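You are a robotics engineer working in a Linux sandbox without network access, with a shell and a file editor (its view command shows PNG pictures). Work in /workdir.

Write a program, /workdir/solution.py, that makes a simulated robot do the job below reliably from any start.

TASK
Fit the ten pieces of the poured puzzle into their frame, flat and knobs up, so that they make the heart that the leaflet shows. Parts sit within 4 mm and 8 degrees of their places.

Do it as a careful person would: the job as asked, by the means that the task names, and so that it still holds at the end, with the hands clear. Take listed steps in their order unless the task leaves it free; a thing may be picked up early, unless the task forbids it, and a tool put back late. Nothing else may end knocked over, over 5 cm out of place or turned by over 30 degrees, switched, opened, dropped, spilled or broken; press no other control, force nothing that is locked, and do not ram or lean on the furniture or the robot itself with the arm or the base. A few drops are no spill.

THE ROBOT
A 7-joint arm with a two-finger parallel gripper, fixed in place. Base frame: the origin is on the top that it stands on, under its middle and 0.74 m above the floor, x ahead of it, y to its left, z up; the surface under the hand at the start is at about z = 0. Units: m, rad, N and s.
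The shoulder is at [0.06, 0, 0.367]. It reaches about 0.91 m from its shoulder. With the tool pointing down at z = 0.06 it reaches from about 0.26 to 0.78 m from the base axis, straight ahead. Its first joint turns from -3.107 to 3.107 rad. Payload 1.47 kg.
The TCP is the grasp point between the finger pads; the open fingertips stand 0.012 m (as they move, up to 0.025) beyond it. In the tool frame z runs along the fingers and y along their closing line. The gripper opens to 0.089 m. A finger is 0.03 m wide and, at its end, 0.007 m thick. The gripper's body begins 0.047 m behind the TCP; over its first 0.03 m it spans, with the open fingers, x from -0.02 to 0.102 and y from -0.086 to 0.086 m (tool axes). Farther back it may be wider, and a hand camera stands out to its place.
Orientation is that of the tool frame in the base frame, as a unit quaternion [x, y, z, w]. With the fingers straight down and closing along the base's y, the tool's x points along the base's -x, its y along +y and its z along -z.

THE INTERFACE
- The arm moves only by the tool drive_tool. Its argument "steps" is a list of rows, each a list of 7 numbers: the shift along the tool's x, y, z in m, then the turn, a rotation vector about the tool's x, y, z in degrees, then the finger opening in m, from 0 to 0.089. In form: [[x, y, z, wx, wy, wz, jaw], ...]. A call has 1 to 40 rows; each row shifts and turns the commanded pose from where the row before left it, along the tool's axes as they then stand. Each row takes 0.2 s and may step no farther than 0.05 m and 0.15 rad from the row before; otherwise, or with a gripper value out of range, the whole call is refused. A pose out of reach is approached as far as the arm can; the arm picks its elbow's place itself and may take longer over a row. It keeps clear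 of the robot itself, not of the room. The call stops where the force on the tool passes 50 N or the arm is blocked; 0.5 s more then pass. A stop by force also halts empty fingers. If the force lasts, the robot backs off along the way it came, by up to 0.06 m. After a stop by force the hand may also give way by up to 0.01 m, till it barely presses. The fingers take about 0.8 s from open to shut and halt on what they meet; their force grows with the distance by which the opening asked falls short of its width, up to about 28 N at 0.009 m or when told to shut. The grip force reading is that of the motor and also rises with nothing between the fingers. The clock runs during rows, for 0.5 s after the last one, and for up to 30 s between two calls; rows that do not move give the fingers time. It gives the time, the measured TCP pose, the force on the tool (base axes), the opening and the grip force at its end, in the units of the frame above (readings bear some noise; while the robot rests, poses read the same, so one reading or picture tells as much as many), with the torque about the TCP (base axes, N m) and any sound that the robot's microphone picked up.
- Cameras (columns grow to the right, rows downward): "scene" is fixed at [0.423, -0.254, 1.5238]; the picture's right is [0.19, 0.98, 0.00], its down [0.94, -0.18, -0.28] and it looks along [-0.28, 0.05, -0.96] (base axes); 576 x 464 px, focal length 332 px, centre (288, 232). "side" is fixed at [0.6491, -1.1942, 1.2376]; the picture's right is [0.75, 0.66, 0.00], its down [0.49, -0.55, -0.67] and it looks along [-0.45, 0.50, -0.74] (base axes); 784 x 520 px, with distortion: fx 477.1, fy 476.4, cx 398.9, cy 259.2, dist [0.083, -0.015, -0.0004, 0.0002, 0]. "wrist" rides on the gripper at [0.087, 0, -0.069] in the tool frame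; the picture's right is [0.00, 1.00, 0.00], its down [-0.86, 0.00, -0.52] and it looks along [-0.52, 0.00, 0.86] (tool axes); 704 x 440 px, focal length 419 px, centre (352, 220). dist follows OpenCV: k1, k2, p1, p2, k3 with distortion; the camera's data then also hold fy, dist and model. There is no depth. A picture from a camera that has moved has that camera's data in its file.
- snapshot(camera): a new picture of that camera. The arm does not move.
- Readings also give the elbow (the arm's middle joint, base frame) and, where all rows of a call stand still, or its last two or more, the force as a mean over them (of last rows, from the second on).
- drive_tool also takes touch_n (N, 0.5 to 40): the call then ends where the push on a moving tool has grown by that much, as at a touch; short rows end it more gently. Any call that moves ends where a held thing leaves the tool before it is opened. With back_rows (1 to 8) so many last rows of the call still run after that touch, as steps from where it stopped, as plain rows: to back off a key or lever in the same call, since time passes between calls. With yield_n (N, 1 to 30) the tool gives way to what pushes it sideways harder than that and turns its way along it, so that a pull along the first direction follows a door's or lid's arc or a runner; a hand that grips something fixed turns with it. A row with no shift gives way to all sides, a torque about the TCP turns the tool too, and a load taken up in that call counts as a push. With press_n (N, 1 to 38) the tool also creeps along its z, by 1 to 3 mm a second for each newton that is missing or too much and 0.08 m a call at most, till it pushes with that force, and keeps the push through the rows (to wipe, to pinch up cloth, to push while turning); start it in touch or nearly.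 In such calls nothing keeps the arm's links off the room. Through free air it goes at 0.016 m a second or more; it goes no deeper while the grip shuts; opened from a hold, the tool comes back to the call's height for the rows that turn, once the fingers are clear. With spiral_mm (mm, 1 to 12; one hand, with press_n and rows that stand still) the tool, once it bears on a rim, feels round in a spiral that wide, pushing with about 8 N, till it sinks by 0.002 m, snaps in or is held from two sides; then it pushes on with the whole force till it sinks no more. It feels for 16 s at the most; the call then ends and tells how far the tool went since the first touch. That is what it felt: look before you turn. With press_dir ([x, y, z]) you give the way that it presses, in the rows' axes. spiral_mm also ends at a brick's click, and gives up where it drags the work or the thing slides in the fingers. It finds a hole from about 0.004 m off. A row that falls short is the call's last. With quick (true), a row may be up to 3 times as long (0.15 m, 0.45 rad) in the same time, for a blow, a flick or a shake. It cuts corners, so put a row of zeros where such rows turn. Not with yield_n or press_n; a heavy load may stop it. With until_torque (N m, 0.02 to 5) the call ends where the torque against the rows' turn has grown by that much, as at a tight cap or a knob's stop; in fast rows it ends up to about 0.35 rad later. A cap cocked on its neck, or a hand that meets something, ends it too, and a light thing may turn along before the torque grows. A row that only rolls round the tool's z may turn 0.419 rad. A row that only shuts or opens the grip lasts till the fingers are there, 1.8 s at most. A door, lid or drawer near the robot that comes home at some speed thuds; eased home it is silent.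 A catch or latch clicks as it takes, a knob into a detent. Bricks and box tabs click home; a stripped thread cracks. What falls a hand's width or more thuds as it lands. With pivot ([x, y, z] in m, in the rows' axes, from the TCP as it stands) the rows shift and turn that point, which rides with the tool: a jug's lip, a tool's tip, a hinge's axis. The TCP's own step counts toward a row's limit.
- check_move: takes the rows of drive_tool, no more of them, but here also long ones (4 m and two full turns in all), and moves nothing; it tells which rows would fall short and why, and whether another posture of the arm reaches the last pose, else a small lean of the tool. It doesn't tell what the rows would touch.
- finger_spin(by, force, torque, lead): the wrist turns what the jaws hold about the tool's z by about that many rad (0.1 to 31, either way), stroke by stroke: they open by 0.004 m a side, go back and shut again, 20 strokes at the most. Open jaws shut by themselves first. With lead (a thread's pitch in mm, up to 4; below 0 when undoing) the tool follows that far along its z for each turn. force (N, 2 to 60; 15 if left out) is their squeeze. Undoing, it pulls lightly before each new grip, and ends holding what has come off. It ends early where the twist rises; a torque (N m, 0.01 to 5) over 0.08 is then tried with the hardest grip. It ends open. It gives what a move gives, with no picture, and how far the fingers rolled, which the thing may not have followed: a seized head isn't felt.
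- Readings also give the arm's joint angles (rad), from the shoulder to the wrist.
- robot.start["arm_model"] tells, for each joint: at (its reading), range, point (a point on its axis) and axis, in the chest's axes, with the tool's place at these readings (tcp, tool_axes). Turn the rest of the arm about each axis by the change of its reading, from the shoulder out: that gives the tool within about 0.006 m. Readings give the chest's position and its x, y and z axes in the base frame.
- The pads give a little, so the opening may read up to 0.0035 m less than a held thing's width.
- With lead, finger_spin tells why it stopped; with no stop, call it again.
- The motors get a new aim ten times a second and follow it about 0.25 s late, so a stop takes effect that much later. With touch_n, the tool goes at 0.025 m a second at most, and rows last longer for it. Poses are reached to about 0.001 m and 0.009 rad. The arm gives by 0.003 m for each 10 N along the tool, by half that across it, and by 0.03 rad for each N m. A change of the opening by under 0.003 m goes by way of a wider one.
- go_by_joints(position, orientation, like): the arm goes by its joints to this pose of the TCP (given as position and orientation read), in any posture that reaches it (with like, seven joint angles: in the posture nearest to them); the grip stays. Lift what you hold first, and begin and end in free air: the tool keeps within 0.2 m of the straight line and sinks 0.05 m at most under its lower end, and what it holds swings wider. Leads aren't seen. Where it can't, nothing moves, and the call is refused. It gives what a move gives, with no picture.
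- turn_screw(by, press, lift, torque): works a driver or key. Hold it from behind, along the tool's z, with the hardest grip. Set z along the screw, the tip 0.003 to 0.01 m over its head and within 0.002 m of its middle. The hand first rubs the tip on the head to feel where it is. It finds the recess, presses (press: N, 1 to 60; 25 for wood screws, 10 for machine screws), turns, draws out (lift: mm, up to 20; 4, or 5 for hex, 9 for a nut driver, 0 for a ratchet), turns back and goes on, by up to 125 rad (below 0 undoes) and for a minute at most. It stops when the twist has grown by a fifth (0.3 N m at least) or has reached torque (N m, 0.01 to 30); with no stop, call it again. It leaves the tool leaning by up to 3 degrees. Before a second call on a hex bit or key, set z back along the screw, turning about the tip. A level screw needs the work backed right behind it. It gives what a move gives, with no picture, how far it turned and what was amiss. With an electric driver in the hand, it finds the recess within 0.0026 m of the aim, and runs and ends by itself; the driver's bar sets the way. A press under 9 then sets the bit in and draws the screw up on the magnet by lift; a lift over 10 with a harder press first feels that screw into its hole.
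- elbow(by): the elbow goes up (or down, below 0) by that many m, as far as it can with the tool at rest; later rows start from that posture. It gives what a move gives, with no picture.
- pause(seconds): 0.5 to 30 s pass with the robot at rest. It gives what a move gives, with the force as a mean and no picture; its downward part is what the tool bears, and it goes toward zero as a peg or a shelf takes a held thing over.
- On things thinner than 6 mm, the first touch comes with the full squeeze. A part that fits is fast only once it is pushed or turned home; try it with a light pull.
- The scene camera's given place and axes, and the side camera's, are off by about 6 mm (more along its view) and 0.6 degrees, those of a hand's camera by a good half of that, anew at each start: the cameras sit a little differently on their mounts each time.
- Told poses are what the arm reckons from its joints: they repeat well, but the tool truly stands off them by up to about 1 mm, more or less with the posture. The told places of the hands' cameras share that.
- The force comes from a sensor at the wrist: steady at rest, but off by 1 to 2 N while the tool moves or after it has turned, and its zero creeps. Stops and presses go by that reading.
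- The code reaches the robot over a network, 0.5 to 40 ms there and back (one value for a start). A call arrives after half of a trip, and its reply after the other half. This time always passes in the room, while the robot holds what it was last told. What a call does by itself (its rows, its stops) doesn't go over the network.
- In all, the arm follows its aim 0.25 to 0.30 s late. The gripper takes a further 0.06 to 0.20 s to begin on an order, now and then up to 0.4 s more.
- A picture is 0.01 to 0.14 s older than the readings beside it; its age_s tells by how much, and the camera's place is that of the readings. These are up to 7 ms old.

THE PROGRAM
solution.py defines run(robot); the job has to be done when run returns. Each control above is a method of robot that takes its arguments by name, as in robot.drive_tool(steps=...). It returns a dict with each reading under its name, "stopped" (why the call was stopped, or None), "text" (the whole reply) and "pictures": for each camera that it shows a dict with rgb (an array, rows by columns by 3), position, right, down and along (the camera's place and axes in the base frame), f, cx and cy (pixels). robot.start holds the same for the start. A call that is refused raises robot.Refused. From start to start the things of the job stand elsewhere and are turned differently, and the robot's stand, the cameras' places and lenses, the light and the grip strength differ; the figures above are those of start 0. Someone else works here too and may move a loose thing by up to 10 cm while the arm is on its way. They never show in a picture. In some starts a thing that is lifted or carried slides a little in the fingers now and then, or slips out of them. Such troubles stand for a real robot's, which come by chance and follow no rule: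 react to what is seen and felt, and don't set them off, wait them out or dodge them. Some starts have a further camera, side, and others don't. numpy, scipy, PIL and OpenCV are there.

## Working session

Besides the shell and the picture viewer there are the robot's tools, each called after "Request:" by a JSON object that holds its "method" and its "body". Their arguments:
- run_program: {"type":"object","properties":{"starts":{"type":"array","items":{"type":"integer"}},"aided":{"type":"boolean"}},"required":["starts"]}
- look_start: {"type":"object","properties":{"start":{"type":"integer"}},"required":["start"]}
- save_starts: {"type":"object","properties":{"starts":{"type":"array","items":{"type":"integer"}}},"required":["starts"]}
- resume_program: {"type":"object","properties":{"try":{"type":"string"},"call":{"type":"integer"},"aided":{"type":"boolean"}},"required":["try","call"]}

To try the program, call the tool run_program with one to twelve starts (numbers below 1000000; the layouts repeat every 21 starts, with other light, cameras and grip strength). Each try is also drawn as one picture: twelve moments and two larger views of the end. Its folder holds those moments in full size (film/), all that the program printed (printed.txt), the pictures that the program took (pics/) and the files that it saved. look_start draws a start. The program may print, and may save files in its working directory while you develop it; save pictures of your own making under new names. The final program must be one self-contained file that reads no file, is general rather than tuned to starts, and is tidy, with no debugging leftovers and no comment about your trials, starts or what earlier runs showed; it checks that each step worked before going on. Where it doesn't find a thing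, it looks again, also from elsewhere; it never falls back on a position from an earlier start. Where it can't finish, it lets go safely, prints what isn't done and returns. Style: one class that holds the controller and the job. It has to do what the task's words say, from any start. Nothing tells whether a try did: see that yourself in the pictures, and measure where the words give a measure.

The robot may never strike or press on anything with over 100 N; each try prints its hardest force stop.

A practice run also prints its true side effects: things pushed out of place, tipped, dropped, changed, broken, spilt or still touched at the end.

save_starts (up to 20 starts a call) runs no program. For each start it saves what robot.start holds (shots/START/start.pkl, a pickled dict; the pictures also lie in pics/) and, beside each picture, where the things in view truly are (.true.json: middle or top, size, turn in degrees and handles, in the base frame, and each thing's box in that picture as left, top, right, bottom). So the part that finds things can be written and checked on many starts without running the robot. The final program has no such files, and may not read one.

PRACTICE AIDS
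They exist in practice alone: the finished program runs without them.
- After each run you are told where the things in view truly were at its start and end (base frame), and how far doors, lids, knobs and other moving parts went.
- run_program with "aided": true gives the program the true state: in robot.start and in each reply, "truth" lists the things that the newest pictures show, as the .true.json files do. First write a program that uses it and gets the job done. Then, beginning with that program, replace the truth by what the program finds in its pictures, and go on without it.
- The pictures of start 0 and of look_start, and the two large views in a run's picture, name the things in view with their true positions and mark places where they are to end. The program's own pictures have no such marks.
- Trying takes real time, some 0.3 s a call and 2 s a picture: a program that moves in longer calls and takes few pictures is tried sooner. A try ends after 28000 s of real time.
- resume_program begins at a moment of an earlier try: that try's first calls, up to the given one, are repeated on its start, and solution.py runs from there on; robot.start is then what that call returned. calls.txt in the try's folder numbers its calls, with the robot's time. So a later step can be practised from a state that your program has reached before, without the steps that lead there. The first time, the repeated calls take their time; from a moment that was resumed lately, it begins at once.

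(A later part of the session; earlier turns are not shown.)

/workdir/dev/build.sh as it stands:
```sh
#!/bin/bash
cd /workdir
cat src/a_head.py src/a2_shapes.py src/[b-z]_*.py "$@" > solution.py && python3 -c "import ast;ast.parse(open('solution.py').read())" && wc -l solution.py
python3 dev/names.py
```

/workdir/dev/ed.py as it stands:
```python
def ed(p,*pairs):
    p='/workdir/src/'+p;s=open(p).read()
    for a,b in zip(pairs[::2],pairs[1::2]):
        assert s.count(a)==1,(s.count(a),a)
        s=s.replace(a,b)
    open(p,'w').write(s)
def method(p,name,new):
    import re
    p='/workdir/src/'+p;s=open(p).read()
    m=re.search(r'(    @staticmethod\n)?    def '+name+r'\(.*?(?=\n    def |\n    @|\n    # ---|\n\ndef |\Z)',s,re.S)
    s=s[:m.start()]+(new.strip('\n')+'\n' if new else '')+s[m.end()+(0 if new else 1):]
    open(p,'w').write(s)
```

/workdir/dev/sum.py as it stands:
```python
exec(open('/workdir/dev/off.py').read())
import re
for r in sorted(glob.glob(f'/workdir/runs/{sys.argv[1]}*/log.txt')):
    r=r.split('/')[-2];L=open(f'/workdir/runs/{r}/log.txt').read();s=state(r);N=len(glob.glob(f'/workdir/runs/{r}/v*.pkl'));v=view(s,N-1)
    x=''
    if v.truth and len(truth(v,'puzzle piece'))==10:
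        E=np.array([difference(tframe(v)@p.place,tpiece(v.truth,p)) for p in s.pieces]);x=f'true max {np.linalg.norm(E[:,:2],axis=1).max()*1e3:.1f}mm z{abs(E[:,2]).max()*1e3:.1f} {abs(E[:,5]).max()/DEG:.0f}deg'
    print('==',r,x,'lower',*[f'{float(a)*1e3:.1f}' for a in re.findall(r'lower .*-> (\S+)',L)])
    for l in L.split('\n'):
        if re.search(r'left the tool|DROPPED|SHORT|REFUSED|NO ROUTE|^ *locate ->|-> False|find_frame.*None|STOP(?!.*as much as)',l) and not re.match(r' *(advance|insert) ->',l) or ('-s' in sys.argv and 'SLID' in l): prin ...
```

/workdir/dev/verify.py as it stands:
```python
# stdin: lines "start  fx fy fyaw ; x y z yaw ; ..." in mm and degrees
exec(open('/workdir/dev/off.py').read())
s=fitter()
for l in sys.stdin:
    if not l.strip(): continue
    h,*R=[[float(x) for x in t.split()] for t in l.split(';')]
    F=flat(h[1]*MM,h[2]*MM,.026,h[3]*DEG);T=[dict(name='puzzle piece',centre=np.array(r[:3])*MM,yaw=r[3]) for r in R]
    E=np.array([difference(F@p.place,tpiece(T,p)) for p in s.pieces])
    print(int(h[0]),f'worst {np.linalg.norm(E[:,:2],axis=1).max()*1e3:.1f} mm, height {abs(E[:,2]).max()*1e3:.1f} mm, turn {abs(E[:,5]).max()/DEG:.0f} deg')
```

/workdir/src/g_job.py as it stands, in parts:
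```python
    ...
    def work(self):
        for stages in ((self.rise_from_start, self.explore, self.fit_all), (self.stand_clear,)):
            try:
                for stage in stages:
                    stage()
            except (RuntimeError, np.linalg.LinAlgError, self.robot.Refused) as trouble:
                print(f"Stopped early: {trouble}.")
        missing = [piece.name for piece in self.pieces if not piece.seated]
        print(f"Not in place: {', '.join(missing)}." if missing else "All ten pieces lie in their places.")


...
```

```bash
cd /workdir && python3 dev/verify.py <<'EOF'
221 303 -275 -90;337 -210 32 -90;357 -241 32 -90;318 -253 32 -89;251 -251 32 -90;293 -225 32 -90;308 -296 32 -89;249 -300 32 -90;354 -299 32 -90;297 -337 32 -90;348 -341 32 -90
222 388 336 2;323 367 32 2;353 388 32 2;366 350 32 3;368 281 32 2;339 323 32 2;410 342 32 2;415 283 32 2;411 388 32 2;451 333 32 2;452 384 32 2
223 435 9 51;367 -20 32 51;372 17 32 51;409 1 32 52;462 -44 32 50;413 -37 32 50;445 28 32 52;493 -6 32 50;411 60 32 50;479 53 32 51;442 89 32 50
225 447 199 -3;385 235 32 -3;417 255 32 -2;427 215 32 -2;421 147 32 -3;397 190 32 -3;469 203 32 -2;471 144 32 -3;474 248 32 -3;510 190 32 -3;516 243 32 -2
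226 427 -218 -48;409 -147 32 -48;446 -158 32 -48;424 -193 32 -47;372 -236 32 -48;386 -188 32 -49;445 -231 32 -49;404 -273 32 -49;481 -203 32 -49;465 -269 32 -48;506 -237 32 -48
227 209 -345 -90;242 -279 32 -90;262 -312 32 -90;223 -323 32 -89;155 -322 32 -90;197 -295 32 -90;214 -366 32 -89;154 -370 32 -90;260 -368 32 -90;203 -407 32 -89;256 -410 32 -90
228 590 -136 -55;581 -63 32 -55;615 -79 32 -55;589 -111 32 -53;532 -148 32 -55;552 -101 32 -55;606 -151 32 -54;559 -188 32 -55;646 -127 32 -56;620 -191 32 -55;665 -165 32 -56
229 397 313 -6;336 352 32 -5;370 369 32 -5;377 329 32 -4;369 261 32 -6;347 306 32 -6;419 316 32 -5;417 255 32 -5;426 360 32 -5;458 300 32 -6;466 353 32 -5
230 336 318 -3;272 353 32 -3;306 372 32 -3;315 333 32 -1;311 265 32 -2;286 309 32 -2;357 321 32 -2;359 262 32 -2;362 367 32 -3;398 309 32 -2;403 361 32 -2
231 473 8 -38;442 73 32 -38;480 70 32 -38;464 32 32 -36;421 -21 32 -38;427 29 32 -38;493 -1 32 -37;460 -52 32 -38;522 33 32 -38;519 -35 32 -38;553 5 32 -38
232 308 -99 -78;327 -29 32 -78;353 -57 32 -78;318 -75 32 -78;250 -89 32 -78;287 -54 32 -78;316 -120 32 -77;259 -136 32 -78;362 -112 32 -78;315 -162 32 -78;367 -153 32 -78
233 417 101 102;398 31 32 101;371 58 32 101;408 77 32 103;475 90 32 102;439 55 32 102;409 121 32 101;466 137 32 102;362 116 32 101;410 163 32 102;358 157 32 101
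EOF
python3 dev/sum.py 024 | cut -c1-170
```

```text
221 worst 1.9 mm, height 0.0 mm, turn 1 deg
222 worst 1.5 mm, height 0.0 mm, turn 1 deg
223 worst 2.0 mm, height 0.0 mm, turn 1 deg
225 worst 1.8 mm, height 0.0 mm, turn 1 deg
226 worst 1.4 mm, height 0.0 mm, turn 1 deg
227 worst 1.4 mm, height 0.0 mm, turn 1 deg
228 worst 1.8 mm, height 0.0 mm, turn 2 deg
229 worst 1.9 mm, height 0.0 mm, turn 2 deg
230 worst 2.2 mm, height 0.0 mm, turn 2 deg
231 worst 1.9 mm, height 0.0 mm, turn 2 deg
232 worst 2.3 mm, height 0.0 mm, turn 1 deg
233 worst 2.0 mm, height 0.0 mm, turn 1 deg
== 024_start221  lower 2.0 -0.1 -0.3 -0.2 -0.2 -0.1 -0.4 0.0 -0.4 -1.5 0.5 1.3 0.4
    pick -> False 
   locate -> None (300.5 -484.9 8.0 y-112.5 t0.0)
== 024_start222  lower 1.5 -1.7 0.1 -0.7 -0.3 -0.6 -0.8 -0.1 -0.3 1.2 -0.0 -0.9
   locate -> None (170.2 149.9 8.0 y31.3 t0.0)
== 024_start223  lower 1.1 0.0 -0.2 -0.8 -0.5 -0.3 -0.4 -0.8 7.2 0.9 0.3 1.1 0.3
== 024_start225  lower 1.4 -0.2 -0.0 -0.1 -0.2 -0.1 -1.2 0.3 -0.3 -0.1 1.0 0.6 -0.5
    pick -> False 
   locate -> None (616.9 213.1 8.0 y-28.5 t0.0)
   locate -> None (484.5 167.4 31.7 y0.6 t8.2)
== 024_start226  lower 1.1 -0.1 -0.2 -0.9 0.1 0.1 0.0 0.6 0.7 0.3 -0.0 0.2
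    pick -> False 
   locate -> None (327.9 -390.0 8.0 y-69.3 t0.0)
    pick -> False 
   locate -> None (750.2 -357.0 8.0 y24.5 t0.0)
== 024_start227  lower -0.0 0.8 -0.4 -0.3 -0.1 -0.1 -1.6 -0.2 -1.2 0.2 0.6 1.2 0.9 8.0 -0.9
    check_seat #80 <p9> -> False [-1.13 1.21 -0.1 0.21 0.02 4.38] ['0.94/t0.1', '0.94/t3.8']
    check_seat #86 <p9> -> False [-1.13 1.18 -0.07 0.24 0.02 4.13] ['0.93/t0.0', '0.93/t4.0']
    check_seat #99 <p9> -> False [-0.6 1.01 -0.09 0.22 -0. -3.5 ] ['0.93/t0.0', '0.93/t3.6']
== 024_start228  lower 1.3 0.4 0.2 0.4 0.2 0.2 -0.3 0.2 -0.4 1.5 0.7 0.2
== 024_start229  lower -0.0 -1.0 0.3 -0.6 0.9 0.5 0.1 0.8 1.2 1.0 -0.8 1.1
    STOP call114 stopped in row 7: the held thing left the tool; the commanded pose is now the measured one [0.5814, 0.2017, 0.0931] [0.1, -0.2, 0.1] 0.0
    pick -> False 
   locate -> None (578.8 200.5 8.0 y-5.6 t0.0)
== 024_start230  lower 0.8 -0.2 0.5 -0.6 1.0 -1.2 -0.7 -0.5 0.5 0.8 0.0
    STOP call76 stopped in row 19: the held thing left the tool; the commanded pose is now the measured one [0.3176, 0.2696, 0.092] [0.1, 0.3, 0.2] 0.0
   locate -> None (294.9 311.8 28.0 y-16.8 t0.0)
== 024_start231  lower 0.9 -1.3 0.5 -0.1 0.1 0.9 -0.5 2.0 0.8 7.0 0.2
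    pick -> False 
   locate -> None (197.3 173.5 8.0 y-1.5 t0.0)
== 024_start232  lower -0.2 -0.1 -0.3 -0.5 -0.1 0.3 -0.3 1.3 0.5 -0.9
    STOP call134 stopped in row 16: the arm was blocked (arm near the robot's body); the commanded pose is now the measured one [0.2097, 0.1789, 0.0857] [0.1, 0.0, 0.0] 0
    pick -> False 
   locate -> None (186.9 190.5 8.0 y-45.6 t0.0)
== 024_start233  lower -0.7 -0.3 -0.4 -0.4 0.4 -0.3 0.2 1.3 1.1 -0.3 -0.1
    pick -> False 
   locate -> None (514.7 269.6 8.0 y-178.9 t0.0)
```

```bash
cd /workdir && f(){ grep -v "check_seat\|in_the_way" runs/024_start$1/log.txt | grep -B$3 -A$4 -E "$2" | sed 's/the force on the tool changed.*got//; s/  */ /g' | cut -c1-160; echo ----; }; f 223 "lower.*0.0072" 16 10; f 227 "lower.*0.0080" 16 10; f 231 "lower.*0.0070" 16 10
```

```text
 pinch -> True 0.0115
 fit_piece #72 <p0> s=0.80 [ 0.07 -0.06 -0.01 0.03 -0.03 -1.19]
 pick -> True [-0.37 -0.09 27.67]
 insert @call234
 follow_held #73 -> True 
 fit_frame #73 s=0.92 [-0.22 -0.41 -0.06 -2.55 -3.18 -9.81]
 roomiest_pose <p0> 0.0025 -> (-68.1 32.6 2.0 y0.0 t0.0) [-0.41 0.19 0. 0. 0. 0. ] room 0.79
 hover (-68.1 32.6 2.0 y0.0 t0.0) @call236
 follow_held #74 -> True 
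 fit_frame #74 s=0.80 [ 0.28 1.6 -1.03 -1.93 -1.22 8.02]
 follow_held #75 -> True 
 fit_frame #75 s=0.82 [ 0.02 -0.03 -1.17 -1.87 -1.11 0.28]
 follow_held #76 -> True 
 fit_frame #76 s=0.81 [ 0.32 0.01 -1.22 -1.91 -1.36 -0.35]
 hover -> True 
 STOP call243 stopped in row 4: [0.3654, -0.0225, 0.061] [0.4, -0.4, -0.2] 0.0115
 lower (365.3 -22.4 53.8 y-85.0 t179.8) -> 0.0072 
 hover (-68.1 32.6 2.0 y0.0 t0.0) @call244
 follow_held #77 -> True 
 fit_frame #77 s=0.82 [-0.16 0.17 -1.05 -1.71 -1.57 0.35]
 follow_held #78 -> True 
 fit_frame #78 s=0.80 [ 0.02 -0.03 -1.17 -1.73 -1.03 -0.18]
 hover -> True 
 STOP call249 stopped in row 8: [0.3663, -0.0226, 0.0555] [-0.3, 0.5, 2.3] 0.0115
 lower (365.6 -22.4 54.6 y-84.9 t179.8) -> 0.0009 
 roomiest_pose <p0> 0.0008 0.0018 -> (-68.1 32.2 2.0 y0.0 t0.0) [-0.46 -0.15 0. 0. 0. 0.13] room 0.77
 insert -> True 
----
 pick -> True [-0.18 -0.27 26.94]
 insert @call315
 follow_held #90 -> True 
 fit_frame #90 s=0.97 [ 0.45 -0.14 0.02 -1.11 -0.25 1.04]
 roomiest_pose <p7> 0.0025 -> (23.9 50.4 2.0 y0.2 t0.0) [-0.4 -0.18 0. 0. 0. 4.31] room 0.77
 hover (23.9 50.4 2.0 y0.2 t0.0) @call317
 follow_held #91 -> True 
 fit_frame #91 s=0.91 [ 0.2 -0.2 -0.24 -0.5 0.72 -1.48]
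 follow_held #92 -> True 
 fit_frame #92 s=0.95 [-0.28 0.32 0.01 -1.06 0.29 -0.8 ]
 follow_held #93 -> True 
 fit_frame #93 s=0.94 [ 0.2 -0.24 -0.12 -1.12 0.84 0.51]
 follow_held #94 -> True 
 fit_frame #94 s=0.95 [-0.03 0. -0.09 -1.13 0.83 -0.41]
 hover -> True 
 STOP call327 stopped in row 3: [0.2589, -0.3695, 0.0626] [0.0, 0.0, 0.5] 0.0116
 lower (258.8 -369.3 54.6 y-44.5 t179.9) -> 0.0080 
 hover (23.9 50.4 2.0 y0.2 t0.0) @call328
 follow_held #95 -> True 
 fit_frame #95 s=0.95 [-0.13 0.24 -0.12 -0.52 0.56 -0.13]
 follow_held #96 -> True 
 fit_frame #96 s=0.94 [ 0.05 -0.28 -0.05 -0.3 1.03 0.58]
 follow_held #97 -> True 
 fit_frame #97 s=0.94 [-0.01 0.03 -0.11 -0.5 1.04 -0.24]
 follow_held #98 -> True 
 fit_frame #98 s=0.94 [-0.17 -0.02 -0.11 -0.52 0.93 -0.17]
 hover -> True 
----
 pick -> True [ 0.01 -0.05 26.79]
 insert @call274
 follow_held #87 -> True 
 fit_frame #87 s=0.98 [-0.16 0.35 0.08 -1.01 -0.71 -0.32]
 roomiest_pose <p7> 0.0025 -> (23.6 50.7 2.0 y0.3 t0.0) [-0.64 0.09 0. 0. 0. 6.06] room 0.43
 hover (23.6 50.7 2.0 y0.3 t0.0) @call276
 follow_held #88 -> True 
 fit_frame #88 s=0.88 [-0.21 -0.43 0.03 -1.7 0.22 0.35]
 follow_held #89 -> True 
 fit_frame #89 s=0.92 [ 0.27 0.11 -0.15 -1.98 0.8 0.34]
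 follow_held #90 -> True 
 fit_frame #90 s=0.88 [ 0.06 0.04 -0.18 -1.77 0.59 -0. ]
 follow_held #91 -> True 
 fit_frame #91 s=0.95 [-0.14 -0.02 0.04 -1.88 0.55 -0.41]
 hover -> True 
 STOP call286 stopped in row 4: [0.5231, 0.0329, 0.0619] [-0.2, -0.1, 0.4] 0.0116
 lower (522.5 32.5 54.9 y7.2 t179.8) -> 0.0070 
 hover (23.6 50.7 2.0 y0.3 t0.0) @call287
 follow_held #92 -> True 
 fit_frame #92 s=0.92 [ 0.15 -0.08 -0.07 -1.95 0.66 -0.26]
 hover -> True 
 STOP call290 stopped in row 8: [0.5231, 0.0329, 0.0544] [-0.2, 0.3, 0.2] 0.0116
 lower (522.8 32.7 54.2 y7.3 t179.7) -> 0.0002 
 roomiest_pose <p7> 0.0008 0.0018 -> (23.3 50.5 2.0 y0.3 t0.0) [-0.93 -0.11 0. 0. 0. 6.04] room 0.69
 insert -> True 
advance -> True 
inspect @call293
----
```

```bash
cd /workdir && f(){ grep -v "check_seat\|in_the_way" runs/024_start$1/log.txt | grep -B$3 -A$4 -E "$2" | sed 's/the force on the tool changed.*got//; s/  */ /g' | cut -c1-160; echo ----; }; f 225 "locate -> None .484" 22 2; f 231 "pick -> False" 8 3; f 222 "name_piece.*\[1[5-9].* 1[3-7]" 0 0
```

```text
inspect @call98
 fit_frame #35 s=0.98 [0.06 0.16 0.15 0.31 0.2 0.22]
inspect -> None 
advance <p6> @call100
 pick <p6> (0.0 0.0 27.0 y15.0 t180.0) @call100
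 follow_marbling [#36] <p6> s=0.93 [-0.1 0.29 0.24 -0.37 -0.73 1.48]
 fit_piece #36 <p6> s=0.90 [ 0.09 -0.06 0.06 0.01 0.21 -2.18]
 pinch (617.0 213.3 54.3 y-13.5 t180.0) (617.0 213.3 35.3 y-13.5 t180.0) @call103
 pinch -> True 0.012
 fit_piece #37 <p6> s=0.82 [-0.08 -0.21 0. 0.04 -0.05 1.7 ]
 pick -> True [-0.24 0.19 26.52]
 insert @call108
 insert -> False 
advance -> False 
locate <p6> @call111
 search_marbling #38 <p6> [(464.1 152.2 8.0 y0.0 t0.0) (464.1 152.2 31.0 y0.0 t0.0)..3] 0.1500 -> (484.8 167.6 32.5 y0.8 t8.7)s=0.90 
 measure_closely <p6> [484.77 167.59 32.51] @call113
 search_marbling #39 <p6> [(484.8 167.6 8.0 y0.0 t0.0) (484.8 167.6 31.0 y0.0 t0.0)..3] 0.0300 -> (484.7 167.5 32.3 y0.5 t8.1)s=0.91 
 follow_marbling [#39] <p6> s=0.91 [-0. -0.01 -0.04 0.76 -0.24 -0.15]
 search_marbling #40 <p6> [(484.8 167.6 8.0 y0.0 t0.0) (484.8 167.6 31.0 y0.0 t0.0)..3] 0.0300 -> (484.5 167.3 31.7 y0.5 t9.0)s=0.89 
 follow_marbling [#39 #40] <p6> s=0.90 [ -0.21 -0.03 -0.59 -17.22 13.8 2.59]
 measure_closely -> True (484.5 167.4 31.7 y0.6 t8.2)
locate -> None (484.5 167.4 31.7 y0.6 t8.2)
inspect @call118
 fit_frame #41 s=0.98 [-0.03 -0.08 -0.06 0.05 0.3 -0.85]
----
advance <p8> @call128
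 pick <p8> (0.0 0.0 27.0 y30.0 t180.0) @call128
 DRIFT LEFT 0.60 sway 1 room 26 z 0.08
 follow_marbling [#44] <p8> s=0.95 [ 0.09 -0.09 0. 0.25 -0.01 -1.92]
 fit_piece #44 <p8> s=0.93 [ 0.29 -0.16 -0.07 0.18 -0.23 8.89]
 pinch (199.5 172.8 53.9 y25.5 t180.0) (199.5 172.8 34.9 y25.5 t180.0) @call131
 pinch -> True 0.0119
 fit_piece #45 <p8> s=0.80 [-0.33 -0.29 -0. 0.02 -0.08 -0.71]
 pick -> False 
advance -> False 
locate <p8> @call138
 search_marbling #46 <p8> [(199.6 172.7 8.0 y0.0 t0.0) (199.6 172.7 31.0 y0.0 t0.0)..3] 0.1500 -> (196.8 172.9 6.1 y-1.4 t1.0)s=0.93 
----
 name_piece #55 [170.39 149.8 8. ] -> [<p8>(170.2 149.9 8.1 y31.3 t0.0)s=0.95 <p9>(167.2 153.6 8.2 y-58.3 t0.0)s=0.35..12] 
----
```

```bash
cd /workdir && cat > /tmp/e.py <<'EOF'
exec(open('/workdir/dev/ed.py').read())
ed('g_job.py','except (RuntimeError, np.linalg.LinAlgError, self.robot.Refused) as trouble:','except (RuntimeError, ValueError, cv2.error, self.robot.Refused) as trouble:')
EOF
python3 /tmp/e.py; python3 -c "import numpy as np;print(issubclass(np.linalg.LinAlgError,ValueError))"; dev/build.sh; rm -rf src_final; cp -r src src_final; awk 'length>120' solution.py; grep -n "print(" solution.py; md5sum solution.py
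```

```text
True
1548 solution.py
1542:                print(f"Stopped early: {trouble}.")
1544:        print(f"Not in place: {', '.join(missing)}." if missing else "All ten pieces lie in their places.")
0b3b32a8f62487a03d69c707d6469c7d  solution.py
```

Request:
{"method": "run_program", "body": {"starts": [224,234,235,236,237,238,239,240,241,4711,90210,555555]}}

```text
start 224: the program ran to its end; ended at 611 s after 334 calls; force stops 0; side effects: none; picture: runs/025_start224/film.png
truly, at the start (base frame, m): puzzle frame middle [0.444, -0.037, 0.013], turned -47.0 degrees; puzzle piece middle [0.766, -0.204, 0.012], turned 149.0 degrees; puzzle piece middle [0.673, -0.231, 0.012], turned 150.0 degrees; puzzle piece middle [0.324, -0.176, 0.012], turned -143.0 degrees; puzzle piece middle [0.386, 0.144, 0.012], turned 118.0 degrees; puzzle piece middle [0.31, 0.078, 0.012], turned -69.0 degrees; puzzle piece middle [0.219, 0.237, 0.012], turned 91.0 degrees; puzzle piece middle [0.598, -0.136, 0.012], turned -76.0 degrees; puzzle piece middle [0.399, -0.301, 0.012], turned 142.0 degrees; puzzle piece middle [0.185, -0.06, 0.012], turned -1.0 degrees; puzzle piece middle [0.588, -0.373, 0.012], turned 115.0 degrees; puzzle leaflet middle [0.628, 0.134, 0.133], turned -45.0 degrees
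truly, at the end (base frame, m): puzzle frame middle [0.466, -0.016, 0.013], turned -47.0 degrees; puzzle piece middle [0.447, 0.055, 0.032], turned -47.0 degrees; puzzle piece middle [0.483, 0.044, 0.032], turned -47.0 degrees; puzzle piece middle [0.461, 0.01, 0.032], turned -47.0 degrees; puzzle piece middle [0.411, -0.036, 0.032], turned -47.0 degrees; puzzle piece middle [0.424, 0.012, 0.032], turned -47.0 degrees; puzzle piece middle [0.483, -0.03, 0.032], turned -48.0 degrees; puzzle piece middle [0.443, -0.072, 0.032], turned -48.0 degrees; puzzle piece middle [0.519, 0.002, 0.032], turned -46.0 degrees; puzzle piece middle [0.505, -0.066, 0.032], turned -47.0 degrees; puzzle piece middle [0.545, -0.032, 0.032], turned -47.0 degrees; puzzle leaflet middle [0.628, 0.134, 0.133], turned -45.0 degrees
All ten pieces lie in their places.

start 234: the program ran to its end; ended at 538 s after 294 calls; force stops 0; side effects: none; picture: runs/025_start234/film.png
truly, at the start (base frame, m): puzzle frame middle [0.393, -0.053, 0.013], turned -48.0 degrees; puzzle piece middle [0.458, -0.243, 0.012], turned 138.0 degrees; puzzle piece middle [0.602, -0.156, 0.012], turned -60.0 degrees; puzzle piece middle [0.219, -0.136, 0.012], turned -133.0 degrees; puzzle piece middle [0.276, 0.063, 0.012], turned 137.0 degrees; puzzle piece middle [0.24, 0.136, 0.012], turned -134.0 degrees; puzzle piece middle [0.278, 0.253, 0.012], turned 12.0 degrees; puzzle piece middle [0.415, -0.38, 0.012], turned -29.0 degrees; puzzle piece middle [0.319, -0.346, 0.012], turned 16.0 degrees; puzzle piece middle [0.204, 0.006, 0.012], turned 19.0 degrees; puzzle piece middle [0.626, -0.297, 0.012], turned -85.0 degrees
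truly, at the end (base frame, m): puzzle frame middle [0.393, -0.053, 0.013], turned -48.0 degrees; puzzle piece middle [0.374, 0.017, 0.032], turned -48.0 degrees; puzzle piece middle [0.41, 0.007, 0.032], turned -48.0 degrees; puzzle piece middle [0.39, -0.027, 0.032], turned -48.0 degrees; puzzle piece middle [0.338, -0.071, 0.032], turned -48.0 degrees; puzzle piece middle [0.352, -0.024, 0.032], turned -48.0 degrees; puzzle piece middle [0.411, -0.066, 0.032], turned -48.0 degrees; puzzle piece middle [0.369, -0.11, 0.032], turned -48.0 degrees; puzzle piece middle [0.447, -0.037, 0.032], turned -49.0 degrees; puzzle piece middle [0.43, -0.104, 0.032], turned -48.0 degrees; puzzle piece middle [0.471, -0.072, 0.032], turned -48.0 degrees; puzzle leaflet middle [0.578, 0.1, 0.133], turned -45.0 degrees
All ten pieces lie in their places.

start 235: the program ran to its end; ended at 573 s after 301 calls; force stops 0; side effects: none; picture: runs/025_start235/film.png
truly, at the start (base frame, m): puzzle frame middle [0.3, 0.325, 0.013], turned 0.0 degrees; puzzle piece middle [0.632, 0.443, 0.012], turned 151.0 degrees; puzzle piece middle [0.577, 0.109, 0.012], turned -31.0 degrees; puzzle piece middle [0.173, 0.135, 0.012], turned 48.0 degrees; puzzle piece middle [0.117, 0.282, 0.012], turned -139.0 degrees; puzzle piece middle [-0.067, 0.335, 0.012], turned 174.0 degrees; puzzle piece middle [0.017, 0.501, 0.012], turned 149.0 degrees; puzzle piece middle [0.517, 0.292, 0.012], turned -36.0 degrees; puzzle piece middle [0.497, 0.202, 0.012], turned -11.0 degrees; puzzle piece middle [0.362, 0.126, 0.012], turned 16.0 degrees; puzzle piece middle [0.507, 0.407, 0.012], turned -156.0 degrees; dabbing brush middle [0.785, 0.206, 0.028], turned 0.0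 degrees; brush holder middle [0.805, 0.219, 0.02], turned 0.0 degrees; upright stir stick middle [0.869, 0.238, 0.069], turned 0.0 degrees
truly, at the end (base frame, m): puzzle frame middle [0.3, 0.325, 0.013], turned 0.0 degrees; puzzle piece middle [0.235, 0.359, 0.032], turned 0.0 degrees; puzzle piece middle [0.267, 0.379, 0.032], turned 0.0 degrees; puzzle piece middle [0.278, 0.339, 0.032], turned 1.0 degrees; puzzle piece middle [0.277, 0.271, 0.032], turned 0.0 degrees; puzzle piece middle [0.251, 0.313, 0.032], turned 1.0 degrees; puzzle piece middle [0.322, 0.33, 0.032], turned 0.0 degrees; puzzle piece middle [0.326, 0.271, 0.032], turned 1.0 degrees; puzzle piece middle [0.325, 0.375, 0.032], turned 0.0 degrees; puzzle piece middle [0.362, 0.319, 0.032], turned 1.0 degrees; puzzle piece middle [0.367, 0.371, 0.032], turned 0.0 degrees
All ten pieces lie in their places.

start 236: the program ran to its end; ended at 571 s after 315 calls; force stops 0; side effects: none; picture: runs/025_start236/film.png
truly, at the start (base frame, m): puzzle frame middle [0.394, 0.343, 0.013], turned 3.0 degrees; puzzle piece middle [0.742, 0.402, 0.012], turned -13.0 degrees; puzzle piece middle [0.568, 0.346, 0.012], turned -147.0 degrees; puzzle piece middle [0.265, 0.142, 0.012], turned 42.0 degrees; puzzle piece middle [0.208, 0.401, 0.012], turned -80.0 degrees; puzzle piece middle [0.407, 0.165, 0.012], turned -113.0 degrees; puzzle piece middle [0.089, 0.356, 0.012], turned 135.0 degrees; puzzle piece middle [0.741, 0.142, 0.012], turned 6.0 degrees; puzzle piece middle [0.624, 0.259, 0.012], turned 98.0 degrees; puzzle piece middle [0.094, 0.492, 0.012], turned -163.0 degrees; puzzle piece middle [0.658, 0.408, 0.012], turned 86.0 degrees; puzzle leaflet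 middle [0.414, 0.583, 0.133], turned -1.0 degrees
truly, at the end (base frame, m): puzzle frame middle [0.394, 0.343, 0.013], turned 3.0 degrees; puzzle piece middle [0.328, 0.372, 0.032], turned 3.0 degrees; puzzle piece middle [0.359, 0.394, 0.032], turned 3.0 degrees; puzzle piece middle [0.372, 0.356, 0.032], turned 4.0 degrees; puzzle piece middle [0.375, 0.287, 0.032], turned 4.0 degrees; puzzle piece middle [0.345, 0.329, 0.032], turned 3.0 degrees; puzzle piece middle [0.415, 0.349, 0.032], turned 4.0 degrees; puzzle piece middle [0.423, 0.289, 0.032], turned 4.0 degrees; puzzle piece middle [0.415, 0.394, 0.032], turned 3.0 degrees; puzzle piece middle [0.457, 0.341, 0.032], turned 3.0 degrees; puzzle piece middle [0.457, 0.394, 0.032], turned 4.0 degrees
All ten pieces lie in their places.

start 237: the program ran to its end; ended at 613 s after 341 calls; force stops 0; side effects: none; picture: runs/025_start237/film.png
truly, at the start (base frame, m): puzzle frame middle [0.461, 0.275, 0.013], turned 7.0 degrees; puzzle piece middle [0.669, 0.381, 0.012], turned -79.0 degrees; puzzle piece middle [0.643, 0.175, 0.012], turned 43.0 degrees; puzzle piece middle [0.259, 0.285, 0.012], turned -80.0 degrees; puzzle piece middle [0.083, 0.375, 0.012], turned -106.0 degrees; puzzle piece middle [0.325, 0.072, 0.012], turned -114.0 degrees; puzzle piece middle [0.249, 0.375, 0.012], turned 168.0 degrees; puzzle piece middle [0.646, 0.277, 0.012], turned -159.0 degrees; puzzle piece middle [0.548, 0.053, 0.012], turned 137.0 degrees; puzzle piece middle [0.127, 0.239, 0.012], turned 107.0 degrees; puzzle piece middle [0.797, 0.107, 0.012], turned 71.0 degrees; puzzle leaflet middle [0.529, 0.54, 0.133], turned -3.0 degrees
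truly, at the end (base frame, m): puzzle frame middle [0.461, 0.275, 0.013], turned 7.0 degrees; puzzle piece middle [0.392, 0.3, 0.032], turned 7.0 degrees; puzzle piece middle [0.421, 0.324, 0.032], turned 7.0 degrees; puzzle piece middle [0.438, 0.287, 0.032], turned 8.0 degrees; puzzle piece middle [0.445, 0.218, 0.032], turned 7.0 degrees; puzzle piece middle [0.413, 0.258, 0.032], turned 6.0 degrees; puzzle piece middle [0.482, 0.283, 0.032], turned 7.0 degrees; puzzle piece middle [0.492, 0.224, 0.032], turned 6.0 degrees; puzzle piece middle [0.478, 0.328, 0.032], turned 6.0 degrees; puzzle piece middle [0.524, 0.276, 0.032], turned 6.0 degrees; puzzle piece middle [0.521, 0.329, 0.032], turned 6.0 degrees
All ten pieces lie in their places.

start 238: the program ran to its end; ended at 536 s after 290 calls; force stops 0; side effects: none; picture: runs/025_start238/film.png
truly, at the start (base frame, m): puzzle frame middle [0.379, -0.098, 0.013], turned -46.0 degrees; puzzle piece middle [0.443, -0.28, 0.012], turned 66.0 degrees; puzzle piece middle [0.543, -0.212, 0.012], turned -120.0 degrees; puzzle piece middle [0.557, -0.04, 0.012], turned 101.0 degrees; puzzle piece middle [0.233, 0.143, 0.012], turned -139.0 degrees; puzzle piece middle [0.295, 0.338, 0.012], turned 77.0 degrees; puzzle piece middle [0.214, 0.248, 0.012], turned 135.0 degrees; puzzle piece middle [0.687, -0.208, 0.012], turned 60.0 degrees; puzzle piece middle [0.314, 0.083, 0.012], turned -3.0 degrees; puzzle piece middle [0.172, 0.054, 0.012], turned 46.0 degrees; puzzle piece middle [0.545, -0.378, 0.012], turned -111.0 degrees
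truly, at the end (base frame, m): puzzle frame middle [0.379, -0.098, 0.013], turned -46.0 degrees; puzzle piece middle [0.359, -0.029, 0.032], turned -46.0 degrees; puzzle piece middle [0.396, -0.037, 0.032], turned -46.0 degrees; puzzle piece middle [0.375, -0.072, 0.032], turned -45.0 degrees; puzzle piece middle [0.324, -0.118, 0.032], turned -46.0 degrees; puzzle piece middle [0.337, -0.07, 0.032], turned -46.0 degrees; puzzle piece middle [0.398, -0.11, 0.032], turned -46.0 degrees; puzzle piece middle [0.359, -0.155, 0.032], turned -46.0 degrees; puzzle piece middle [0.432, -0.08, 0.032], turned -46.0 degrees; puzzle piece middle [0.418, -0.147, 0.032], turned -46.0 degrees; puzzle piece middle [0.458, -0.113, 0.032], turned -46.0 degrees; puzzle leaflet middle [0.59, 0.164, 0.133], turned -46.0 degrees
All ten pieces lie in their places.

start 239: the program ran to its end; ended at 513 s after 282 calls; force stops 0; side effects: none; picture: runs/025_start239/film.png
truly, at the start (base frame, m): puzzle frame middle [0.424, 0.002, 0.013], turned -40.0 degrees; puzzle piece middle [0.742, -0.143, 0.012], turned 143.0 degrees; puzzle piece middle [0.493, -0.205, 0.012], turned -119.0 degrees; puzzle piece middle [0.297, -0.15, 0.012], turned -12.0 degrees; puzzle piece middle [0.261, 0.296, 0.012], turned -106.0 degrees; puzzle piece middle [0.225, 0.085, 0.012], turned -81.0 degrees; puzzle piece middle [0.375, 0.325, 0.012], turned -113.0 degrees; puzzle piece middle [0.656, -0.049, 0.012], turned -77.0 degrees; puzzle piece middle [0.415, -0.288, 0.012], turned 149.0 degrees; puzzle piece middle [0.312, 0.204, 0.012], turned 14.0 degrees; puzzle piece middle [0.657, -0.215, 0.012], turned 128.0 degrees; puzzle leaflet middle [0.628, 0.204, 0.133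], turned -45.0 degrees
truly, at the end (base frame, m): puzzle frame middle [0.424, 0.002, 0.013], turned -40.0 degrees; puzzle piece middle [0.396, 0.068, 0.032], turned -39.0 degrees; puzzle piece middle [0.434, 0.064, 0.032], turned -38.0 degrees; puzzle piece middle [0.417, 0.026, 0.032], turned -38.0 degrees; puzzle piece middle [0.372, -0.025, 0.032], turned -39.0 degrees; puzzle piece middle [0.379, 0.024, 0.032], turned -40.0 degrees; puzzle piece middle [0.444, -0.009, 0.032], turned -40.0 degrees; puzzle piece middle [0.41, -0.057, 0.032], turned -40.0 degrees; puzzle piece middle [0.475, 0.026, 0.032], turned -40.0 degrees; puzzle piece middle [0.468, -0.043, 0.032], turned -40.0 degrees; puzzle piece middle [0.504, -0.006, 0.032], turned -40.0 degrees; puzzle leaflet middle [0.628, 0.204, 0.133], turned -45.0 degrees
All ten pieces lie in their places.

start 240: the program ran to its end; ended at 565 s after 293 calls; force stops 0; side effects: none; picture: runs/025_start240/film.png
truly, at the start (base frame, m): puzzle frame middle [0.408, 0.35, 0.013], turned 6.0 degrees; puzzle piece middle [0.689, 0.122, 0.012], turned -138.0 degrees; puzzle piece middle [0.474, 0.146, 0.012], turned 152.0 degrees; puzzle piece middle [0.352, 0.158, 0.012], turned -153.0 degrees; puzzle piece middle [0.077, 0.434, 0.012], turned -157.0 degrees; puzzle piece middle [0.215, 0.248, 0.012], turned -33.0 degrees; puzzle piece middle [0.119, 0.334, 0.012], turned -151.0 degrees; puzzle piece middle [0.595, 0.398, 0.012], turned -171.0 degrees; puzzle piece middle [0.749, 0.403, 0.012], turned -86.0 degrees; puzzle piece middle [0.001, 0.324, 0.012], turned -57.0 degrees; puzzle piece middle [0.633, 0.236, 0.012], turned -24.0 degrees
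truly, at the end (base frame, m): puzzle frame middle [0.407, 0.35, 0.013], turned 6.0 degrees; puzzle piece middle [0.338, 0.376, 0.032], turned 7.0 degrees; puzzle piece middle [0.369, 0.4, 0.032], turned 6.0 degrees; puzzle piece middle [0.384, 0.363, 0.032], turned 6.0 degrees; puzzle piece middle [0.39, 0.294, 0.032], turned 6.0 degrees; puzzle piece middle [0.359, 0.334, 0.032], turned 6.0 degrees; puzzle piece middle [0.428, 0.357, 0.032], turned 7.0 degrees; puzzle piece middle [0.439, 0.298, 0.032], turned 6.0 degrees; puzzle piece middle [0.426, 0.403, 0.032], turned 6.0 degrees; puzzle piece middle [0.471, 0.351, 0.032], turned 6.0 degrees; puzzle piece middle [0.469, 0.402, 0.032], turned 6.0 degrees
All ten pieces lie in their places.

start 241: the program ran to its end; ended at 540 s after 295 calls; force stops 0; side effects: none; picture: runs/025_start241/film.png
truly, at the start (base frame, m): puzzle frame middle [0.413, 0.074, 0.013], turned -39.0 degrees; puzzle piece middle [0.713, -0.119, 0.012], turned -33.0 degrees; puzzle piece middle [0.536, -0.098, 0.012], turned 74.0 degrees; puzzle piece middle [0.174, 0.055, 0.012], turned 6.0 degrees; puzzle piece middle [0.198, 0.311, 0.012], turned 64.0 degrees; puzzle piece middle [0.308, -0.076, 0.012], turned 29.0 degrees; puzzle piece middle [0.199, 0.161, 0.012], turned 54.0 degrees; puzzle piece middle [0.651, -0.054, 0.012], turned -100.0 degrees; puzzle piece middle [0.443, -0.255, 0.012], turned -81.0 degrees; puzzle piece middle [0.282, 0.196, 0.012], turned 25.0 degrees; puzzle piece middle [0.384, -0.141, 0.012], turned 44.0 degrees; dabbing brush middle [0.666, -0.374, 0.028], turned -45.0 degrees
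truly, at the end (base frame, m): puzzle frame middle [0.413, 0.074, 0.013], turned -39.0 degrees; puzzle piece middle [0.383, 0.14, 0.032], turned -40.0 degrees; puzzle piece middle [0.421, 0.137, 0.032], turned -39.0 degrees; puzzle piece middle [0.405, 0.099, 0.032], turned -39.0 degrees; puzzle piece middle [0.36, 0.046, 0.032], turned -40.0 degrees; puzzle piece middle [0.368, 0.096, 0.032], turned -39.0 degrees; puzzle piece middle [0.432, 0.063, 0.032], turned -39.0 degrees; puzzle piece middle [0.397, 0.015, 0.032], turned -40.0 degrees; puzzle piece middle [0.462, 0.097, 0.032], turned -39.0 degrees; puzzle piece middle [0.457, 0.029, 0.032], turned -39.0 degrees; puzzle piece middle [0.493, 0.069, 0.032], turned -39.0 degrees; puzzle leaflet middle [0.636, 0.201, 0.133], turned -46.0 degrees
All ten pieces lie in their places.

start 4711: the program ran to its end; ended at 533 s after 296 calls; force stops 0; side effects: none; picture: runs/025_start4711/film.png
truly, at the start (base frame, m): puzzle frame middle [0.379, -0.098, 0.013], turned -46.0 degrees; puzzle piece middle [0.443, -0.28, 0.012], turned 66.0 degrees; puzzle piece middle [0.543, -0.212, 0.012], turned -120.0 degrees; puzzle piece middle [0.557, -0.04, 0.012], turned 101.0 degrees; puzzle piece middle [0.233, 0.143, 0.012], turned -139.0 degrees; puzzle piece middle [0.295, 0.338, 0.012], turned 77.0 degrees; puzzle piece middle [0.214, 0.248, 0.012], turned 135.0 degrees; puzzle piece middle [0.687, -0.208, 0.012], turned 60.0 degrees; puzzle piece middle [0.314, 0.083, 0.012], turned -3.0 degrees; puzzle piece middle [0.172, 0.054, 0.012], turned 46.0 degrees; puzzle piece middle [0.545, -0.378, 0.012], turned -111.0 degrees; dabbing brush middle [0.666, -0.444, 0.028], turned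 -45.0 degrees; bare plywood heart middle [0.782, -0.343, 0.035], turned -37.0 degrees; board rest middle [0.785, -0.339, 0.016], turned -45.0 degrees; brush holder middle [0.689, -0.449, 0.02], turned -45.0 degrees; puzzle leaflet middle [0.59, 0.164, 0.133], turned -46.0 degrees
truly, at the end (base frame, m): puzzle frame middle [0.379, -0.098, 0.013], turned -46.0 degrees; puzzle piece middle [0.359, -0.028, 0.032], turned -46.0 degrees; puzzle piece middle [0.396, -0.037, 0.032], turned -45.0 degrees; puzzle piece middle [0.375, -0.073, 0.032], turned -45.0 degrees; puzzle piece middle [0.325, -0.119, 0.032], turned -46.0 degrees; puzzle piece middle [0.337, -0.07, 0.032], turned -46.0 degrees; puzzle piece middle [0.398, -0.11, 0.032], turned -46.0 degrees; puzzle piece middle [0.359, -0.154, 0.032], turned -46.0 degrees; puzzle piece middle [0.433, -0.08, 0.032], turned -46.0 degrees; puzzle piece middle [0.419, -0.147, 0.032], turned -46.0 degrees; puzzle piece middle [0.458, -0.114, 0.032], turned -46.0 degrees; puzzle leaflet middle [0.59, 0.164, 0.133], turned -46.0 degrees
All ten pieces lie in their places.

start 90210: the program ran to its end; ended at 598 s after 335 calls; force stops 0; side effects: none; picture: runs/025_start90210/film.png
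truly, at the start (base frame, m): puzzle frame middle [0.447, 0.199, 0.013], turned -3.0 degrees; puzzle piece middle [0.736, 0.37, 0.012], turned 16.0 degrees; puzzle piece middle [0.597, 0.01, 0.012], turned 94.0 degrees; puzzle piece middle [0.247, 0.091, 0.012], turned 21.0 degrees; puzzle piece middle [0.121, 0.336, 0.012], turned -162.0 degrees; puzzle piece middle [0.258, 0.261, 0.012], turned 9.0 degrees; puzzle piece middle [0.156, 0.237, 0.012], turned -107.0 degrees; puzzle piece middle [0.629, 0.285, 0.012], turned -38.0 degrees; puzzle piece middle [0.622, 0.127, 0.012], turned 23.0 degrees; puzzle piece middle [0.165, 0.12, 0.012], turned 83.0 degrees; puzzle piece middle [0.709, 0.084, 0.012], turned 131.0 degrees; puzzle leaflet middle [0.432, 0.497, 0.133], turned 1.0 degrees
truly, at the end (base frame, m): puzzle frame middle [0.447, 0.199, 0.013], turned -3.0 degrees; puzzle piece middle [0.384, 0.236, 0.032], turned -3.0 degrees; puzzle piece middle [0.417, 0.254, 0.032], turned -3.0 degrees; puzzle piece middle [0.427, 0.215, 0.032], turned -2.0 degrees; puzzle piece middle [0.421, 0.147, 0.032], turned -3.0 degrees; puzzle piece middle [0.397, 0.191, 0.032], turned -3.0 degrees; puzzle piece middle [0.469, 0.203, 0.032], turned -2.0 degrees; puzzle piece middle [0.47, 0.143, 0.032], turned -3.0 degrees; puzzle piece middle [0.473, 0.248, 0.032], turned -2.0 degrees; puzzle piece middle [0.509, 0.19, 0.032], turned -3.0 degrees; puzzle piece middle [0.515, 0.243, 0.032], turned -2.0 degrees
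All ten pieces lie in their places.

start 555555: the program ran to its end; ended at 501 s after 283 calls; force stops 0; side effects: none; picture: runs/025_start555555/film.png
truly, at the start (base frame, m): puzzle frame middle [0.473, 0.008, 0.013], turned -38.0 degrees; puzzle piece middle [0.762, -0.084, 0.012], turned 124.0 degrees; puzzle piece middle [0.524, -0.37, 0.012], turned -170.0 degrees; puzzle piece middle [0.306, 0.126, 0.012], turned 7.0 degrees; puzzle piece middle [0.345, 0.239, 0.012], turned -146.0 degrees; puzzle piece middle [0.334, -0.173, 0.012], turned -92.0 degrees; puzzle piece middle [0.302, 0.362, 0.012], turned 39.0 degrees; puzzle piece middle [0.68, -0.228, 0.012], turned 155.0 degrees; puzzle piece middle [0.582, -0.177, 0.012], turned -57.0 degrees; puzzle piece middle [0.202, 0.169, 0.012], turned -4.0 degrees; puzzle piece middle [0.446, -0.291, 0.012], turned -15.0 degrees; puzzle leaflet middle [0.624, 0.21, 0.133], turned -45.0 degrees
truly, at the end (base frame, m): puzzle frame middle [0.473, 0.008, 0.013], turned -38.0 degrees; puzzle piece middle [0.442, 0.073, 0.032], turned -38.0 degrees; puzzle piece middle [0.479, 0.07, 0.032], turned -38.0 degrees; puzzle piece middle [0.464, 0.031, 0.032], turned -37.0 degrees; puzzle piece middle [0.422, -0.022, 0.032], turned -38.0 degrees; puzzle piece middle [0.426, 0.028, 0.032], turned -38.0 degrees; puzzle piece middle [0.492, -0.001, 0.032], turned -37.0 degrees; puzzle piece middle [0.459, -0.052, 0.032], turned -37.0 degrees; puzzle piece middle [0.522, 0.032, 0.032], turned -38.0 degrees; puzzle piece middle [0.519, -0.036, 0.032], turned -38.0 degrees; puzzle piece middle [0.553, 0.005, 0.032], turned -38.0 degrees; puzzle leaflet middle [0.624, 0.21, 0.133],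 turned -45.0 degrees
All ten pieces lie in their places.
```

```bash
cd /workdir && python3 dev/verify.py <<'EOF'
224 466 -16 -47;447 55 32 -47;483 44 32 -47;461 10 32 -47;411 -36 32 -47;424 12 32 -47;483 -30 32 -48;443 -72 32 -48;519 2 32 -46;505 -66 32 -47;545 -32 32 -47
234 393 -53 -48;374 17 32 -48;410 7 32 -48;390 -27 32 -48;338 -71 32 -48;352 -24 32 -48;411 -66 32 -48;369 -110 32 -48;447 -37 32 -49;430 -104 32 -48;471 -72 32 -48
235 300 325 0;235 359 32 0;267 379 32 0;278 339 32 1;277 271 32 0;251 313 32 1;322 330 32 0;326 271 32 1;325 375 32 0;362 319 32 1;367 371 32 0
236 394 343 3;328 372 32 3;359 394 32 3;372 356 32 4;375 287 32 4;345 329 32 3;415 349 32 4;423 289 32 4;415 394 32 3;457 341 32 3;457 394 32 4
237 461 275 7;392 300 32 7;421 324 32 7;438 287 32 8;445 218 32 7;413 258 32 6;482 283 32 7;492 224 32 6;478 328 32 6;524 276 32 6;521 329 32 6
238 379 -98 -46;359 -29 32 -46;396 -37 32 -46;375 -72 32 -45;324 -118 32 -46;337 -70 32 -46;398 -110 32 -46;359 -155 32 -46;432 -80 32 -46;418 -147 32 -46;458 -113 32 -46
239 424 2 -40;396 68 32 -39;434 64 32 -38;417 26 32 -38;372 -25 32 -39;379 24 32 -40;444 -9 32 -40;410 -57 32 -40;475 26 32 -40;468 -43 32 -40;504 -6 32 -40
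240 407 350 6;338 376 32 7;369 400 32 6;384 363 32 6;390 294 32 6;359 334 32 6;428 357 32 7;439 298 32 6;426 403 32 6;471 351 32 6;469 402 32 6
241 413 74 -39;383 140 32 -40;421 137 32 -39;405 99 32 -39;360 46 32 -40;368 96 32 -39;432 63 32 -39;397 15 32 -40;462 97 32 -39;457 29 32 -39;493 69 32 -39
4711 379 -98 -46;359 -28 32 -46;396 -37 32 -45;375 -73 32 -45;325 -119 32 -46;337 -70 32 -46;398 -110 32 -46;359 -154 32 -46;433 -80 32 -46;419 -147 32 -46;458 -114 32 -46
90210 447 199 -3;384 236 32 -3;417 254 32 -3;427 215 32 -2;421 147 32 -3;397 191 32 -3;469 203 32 -2;470 143 32 -3;473 248 32 -2;509 190 32 -3;515 243 32 -2
555555 473 8 -38;442 73 32 -38;479 70 32 -38;464 31 32 -37;422 -22 32 -38;426 28 32 -38;492 -1 32 -37;459 -52 32 -37;522 32 32 -38;519 -36 32 -38;553 5 32 -38
EOF
cat runs/025_*/calls.txt | cut -d' ' -f4- | cut -c1-70 | sed 's/row [0-9]*/row N/' | sort | uniq -c | sort -rn | head; ls runs/025_start224/pics | head -4; ls runs/025_start224/pics | wc -l
```

```text
224 worst 2.5 mm, height 0.0 mm, turn 1 deg
234 worst 2.2 mm, height 0.0 mm, turn 1 deg
235 worst 1.5 mm, height 0.0 mm, turn 1 deg
236 worst 1.9 mm, height 0.0 mm, turn 1 deg
237 worst 1.6 mm, height 0.0 mm, turn 1 deg
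238 worst 1.5 mm, height 0.0 mm, turn 1 deg
239 worst 1.8 mm, height 0.0 mm, turn 2 deg
240 worst 1.8 mm, height 0.0 mm, turn 1 deg
241 worst 2.3 mm, height 0.0 mm, turn 1 deg
4711 worst 1.2 mm, height 0.0 mm, turn 1 deg
90210 worst 1.4 mm, height 0.0 mm, turn 1 deg
555555 worst 2.7 mm, height 0.0 mm, turn 1 deg
   2185 drive_tool
   1126 snapshot
    348 go_by_joints
000_scene.json
000_scene.png
000_side.json
000_side.png
212
```

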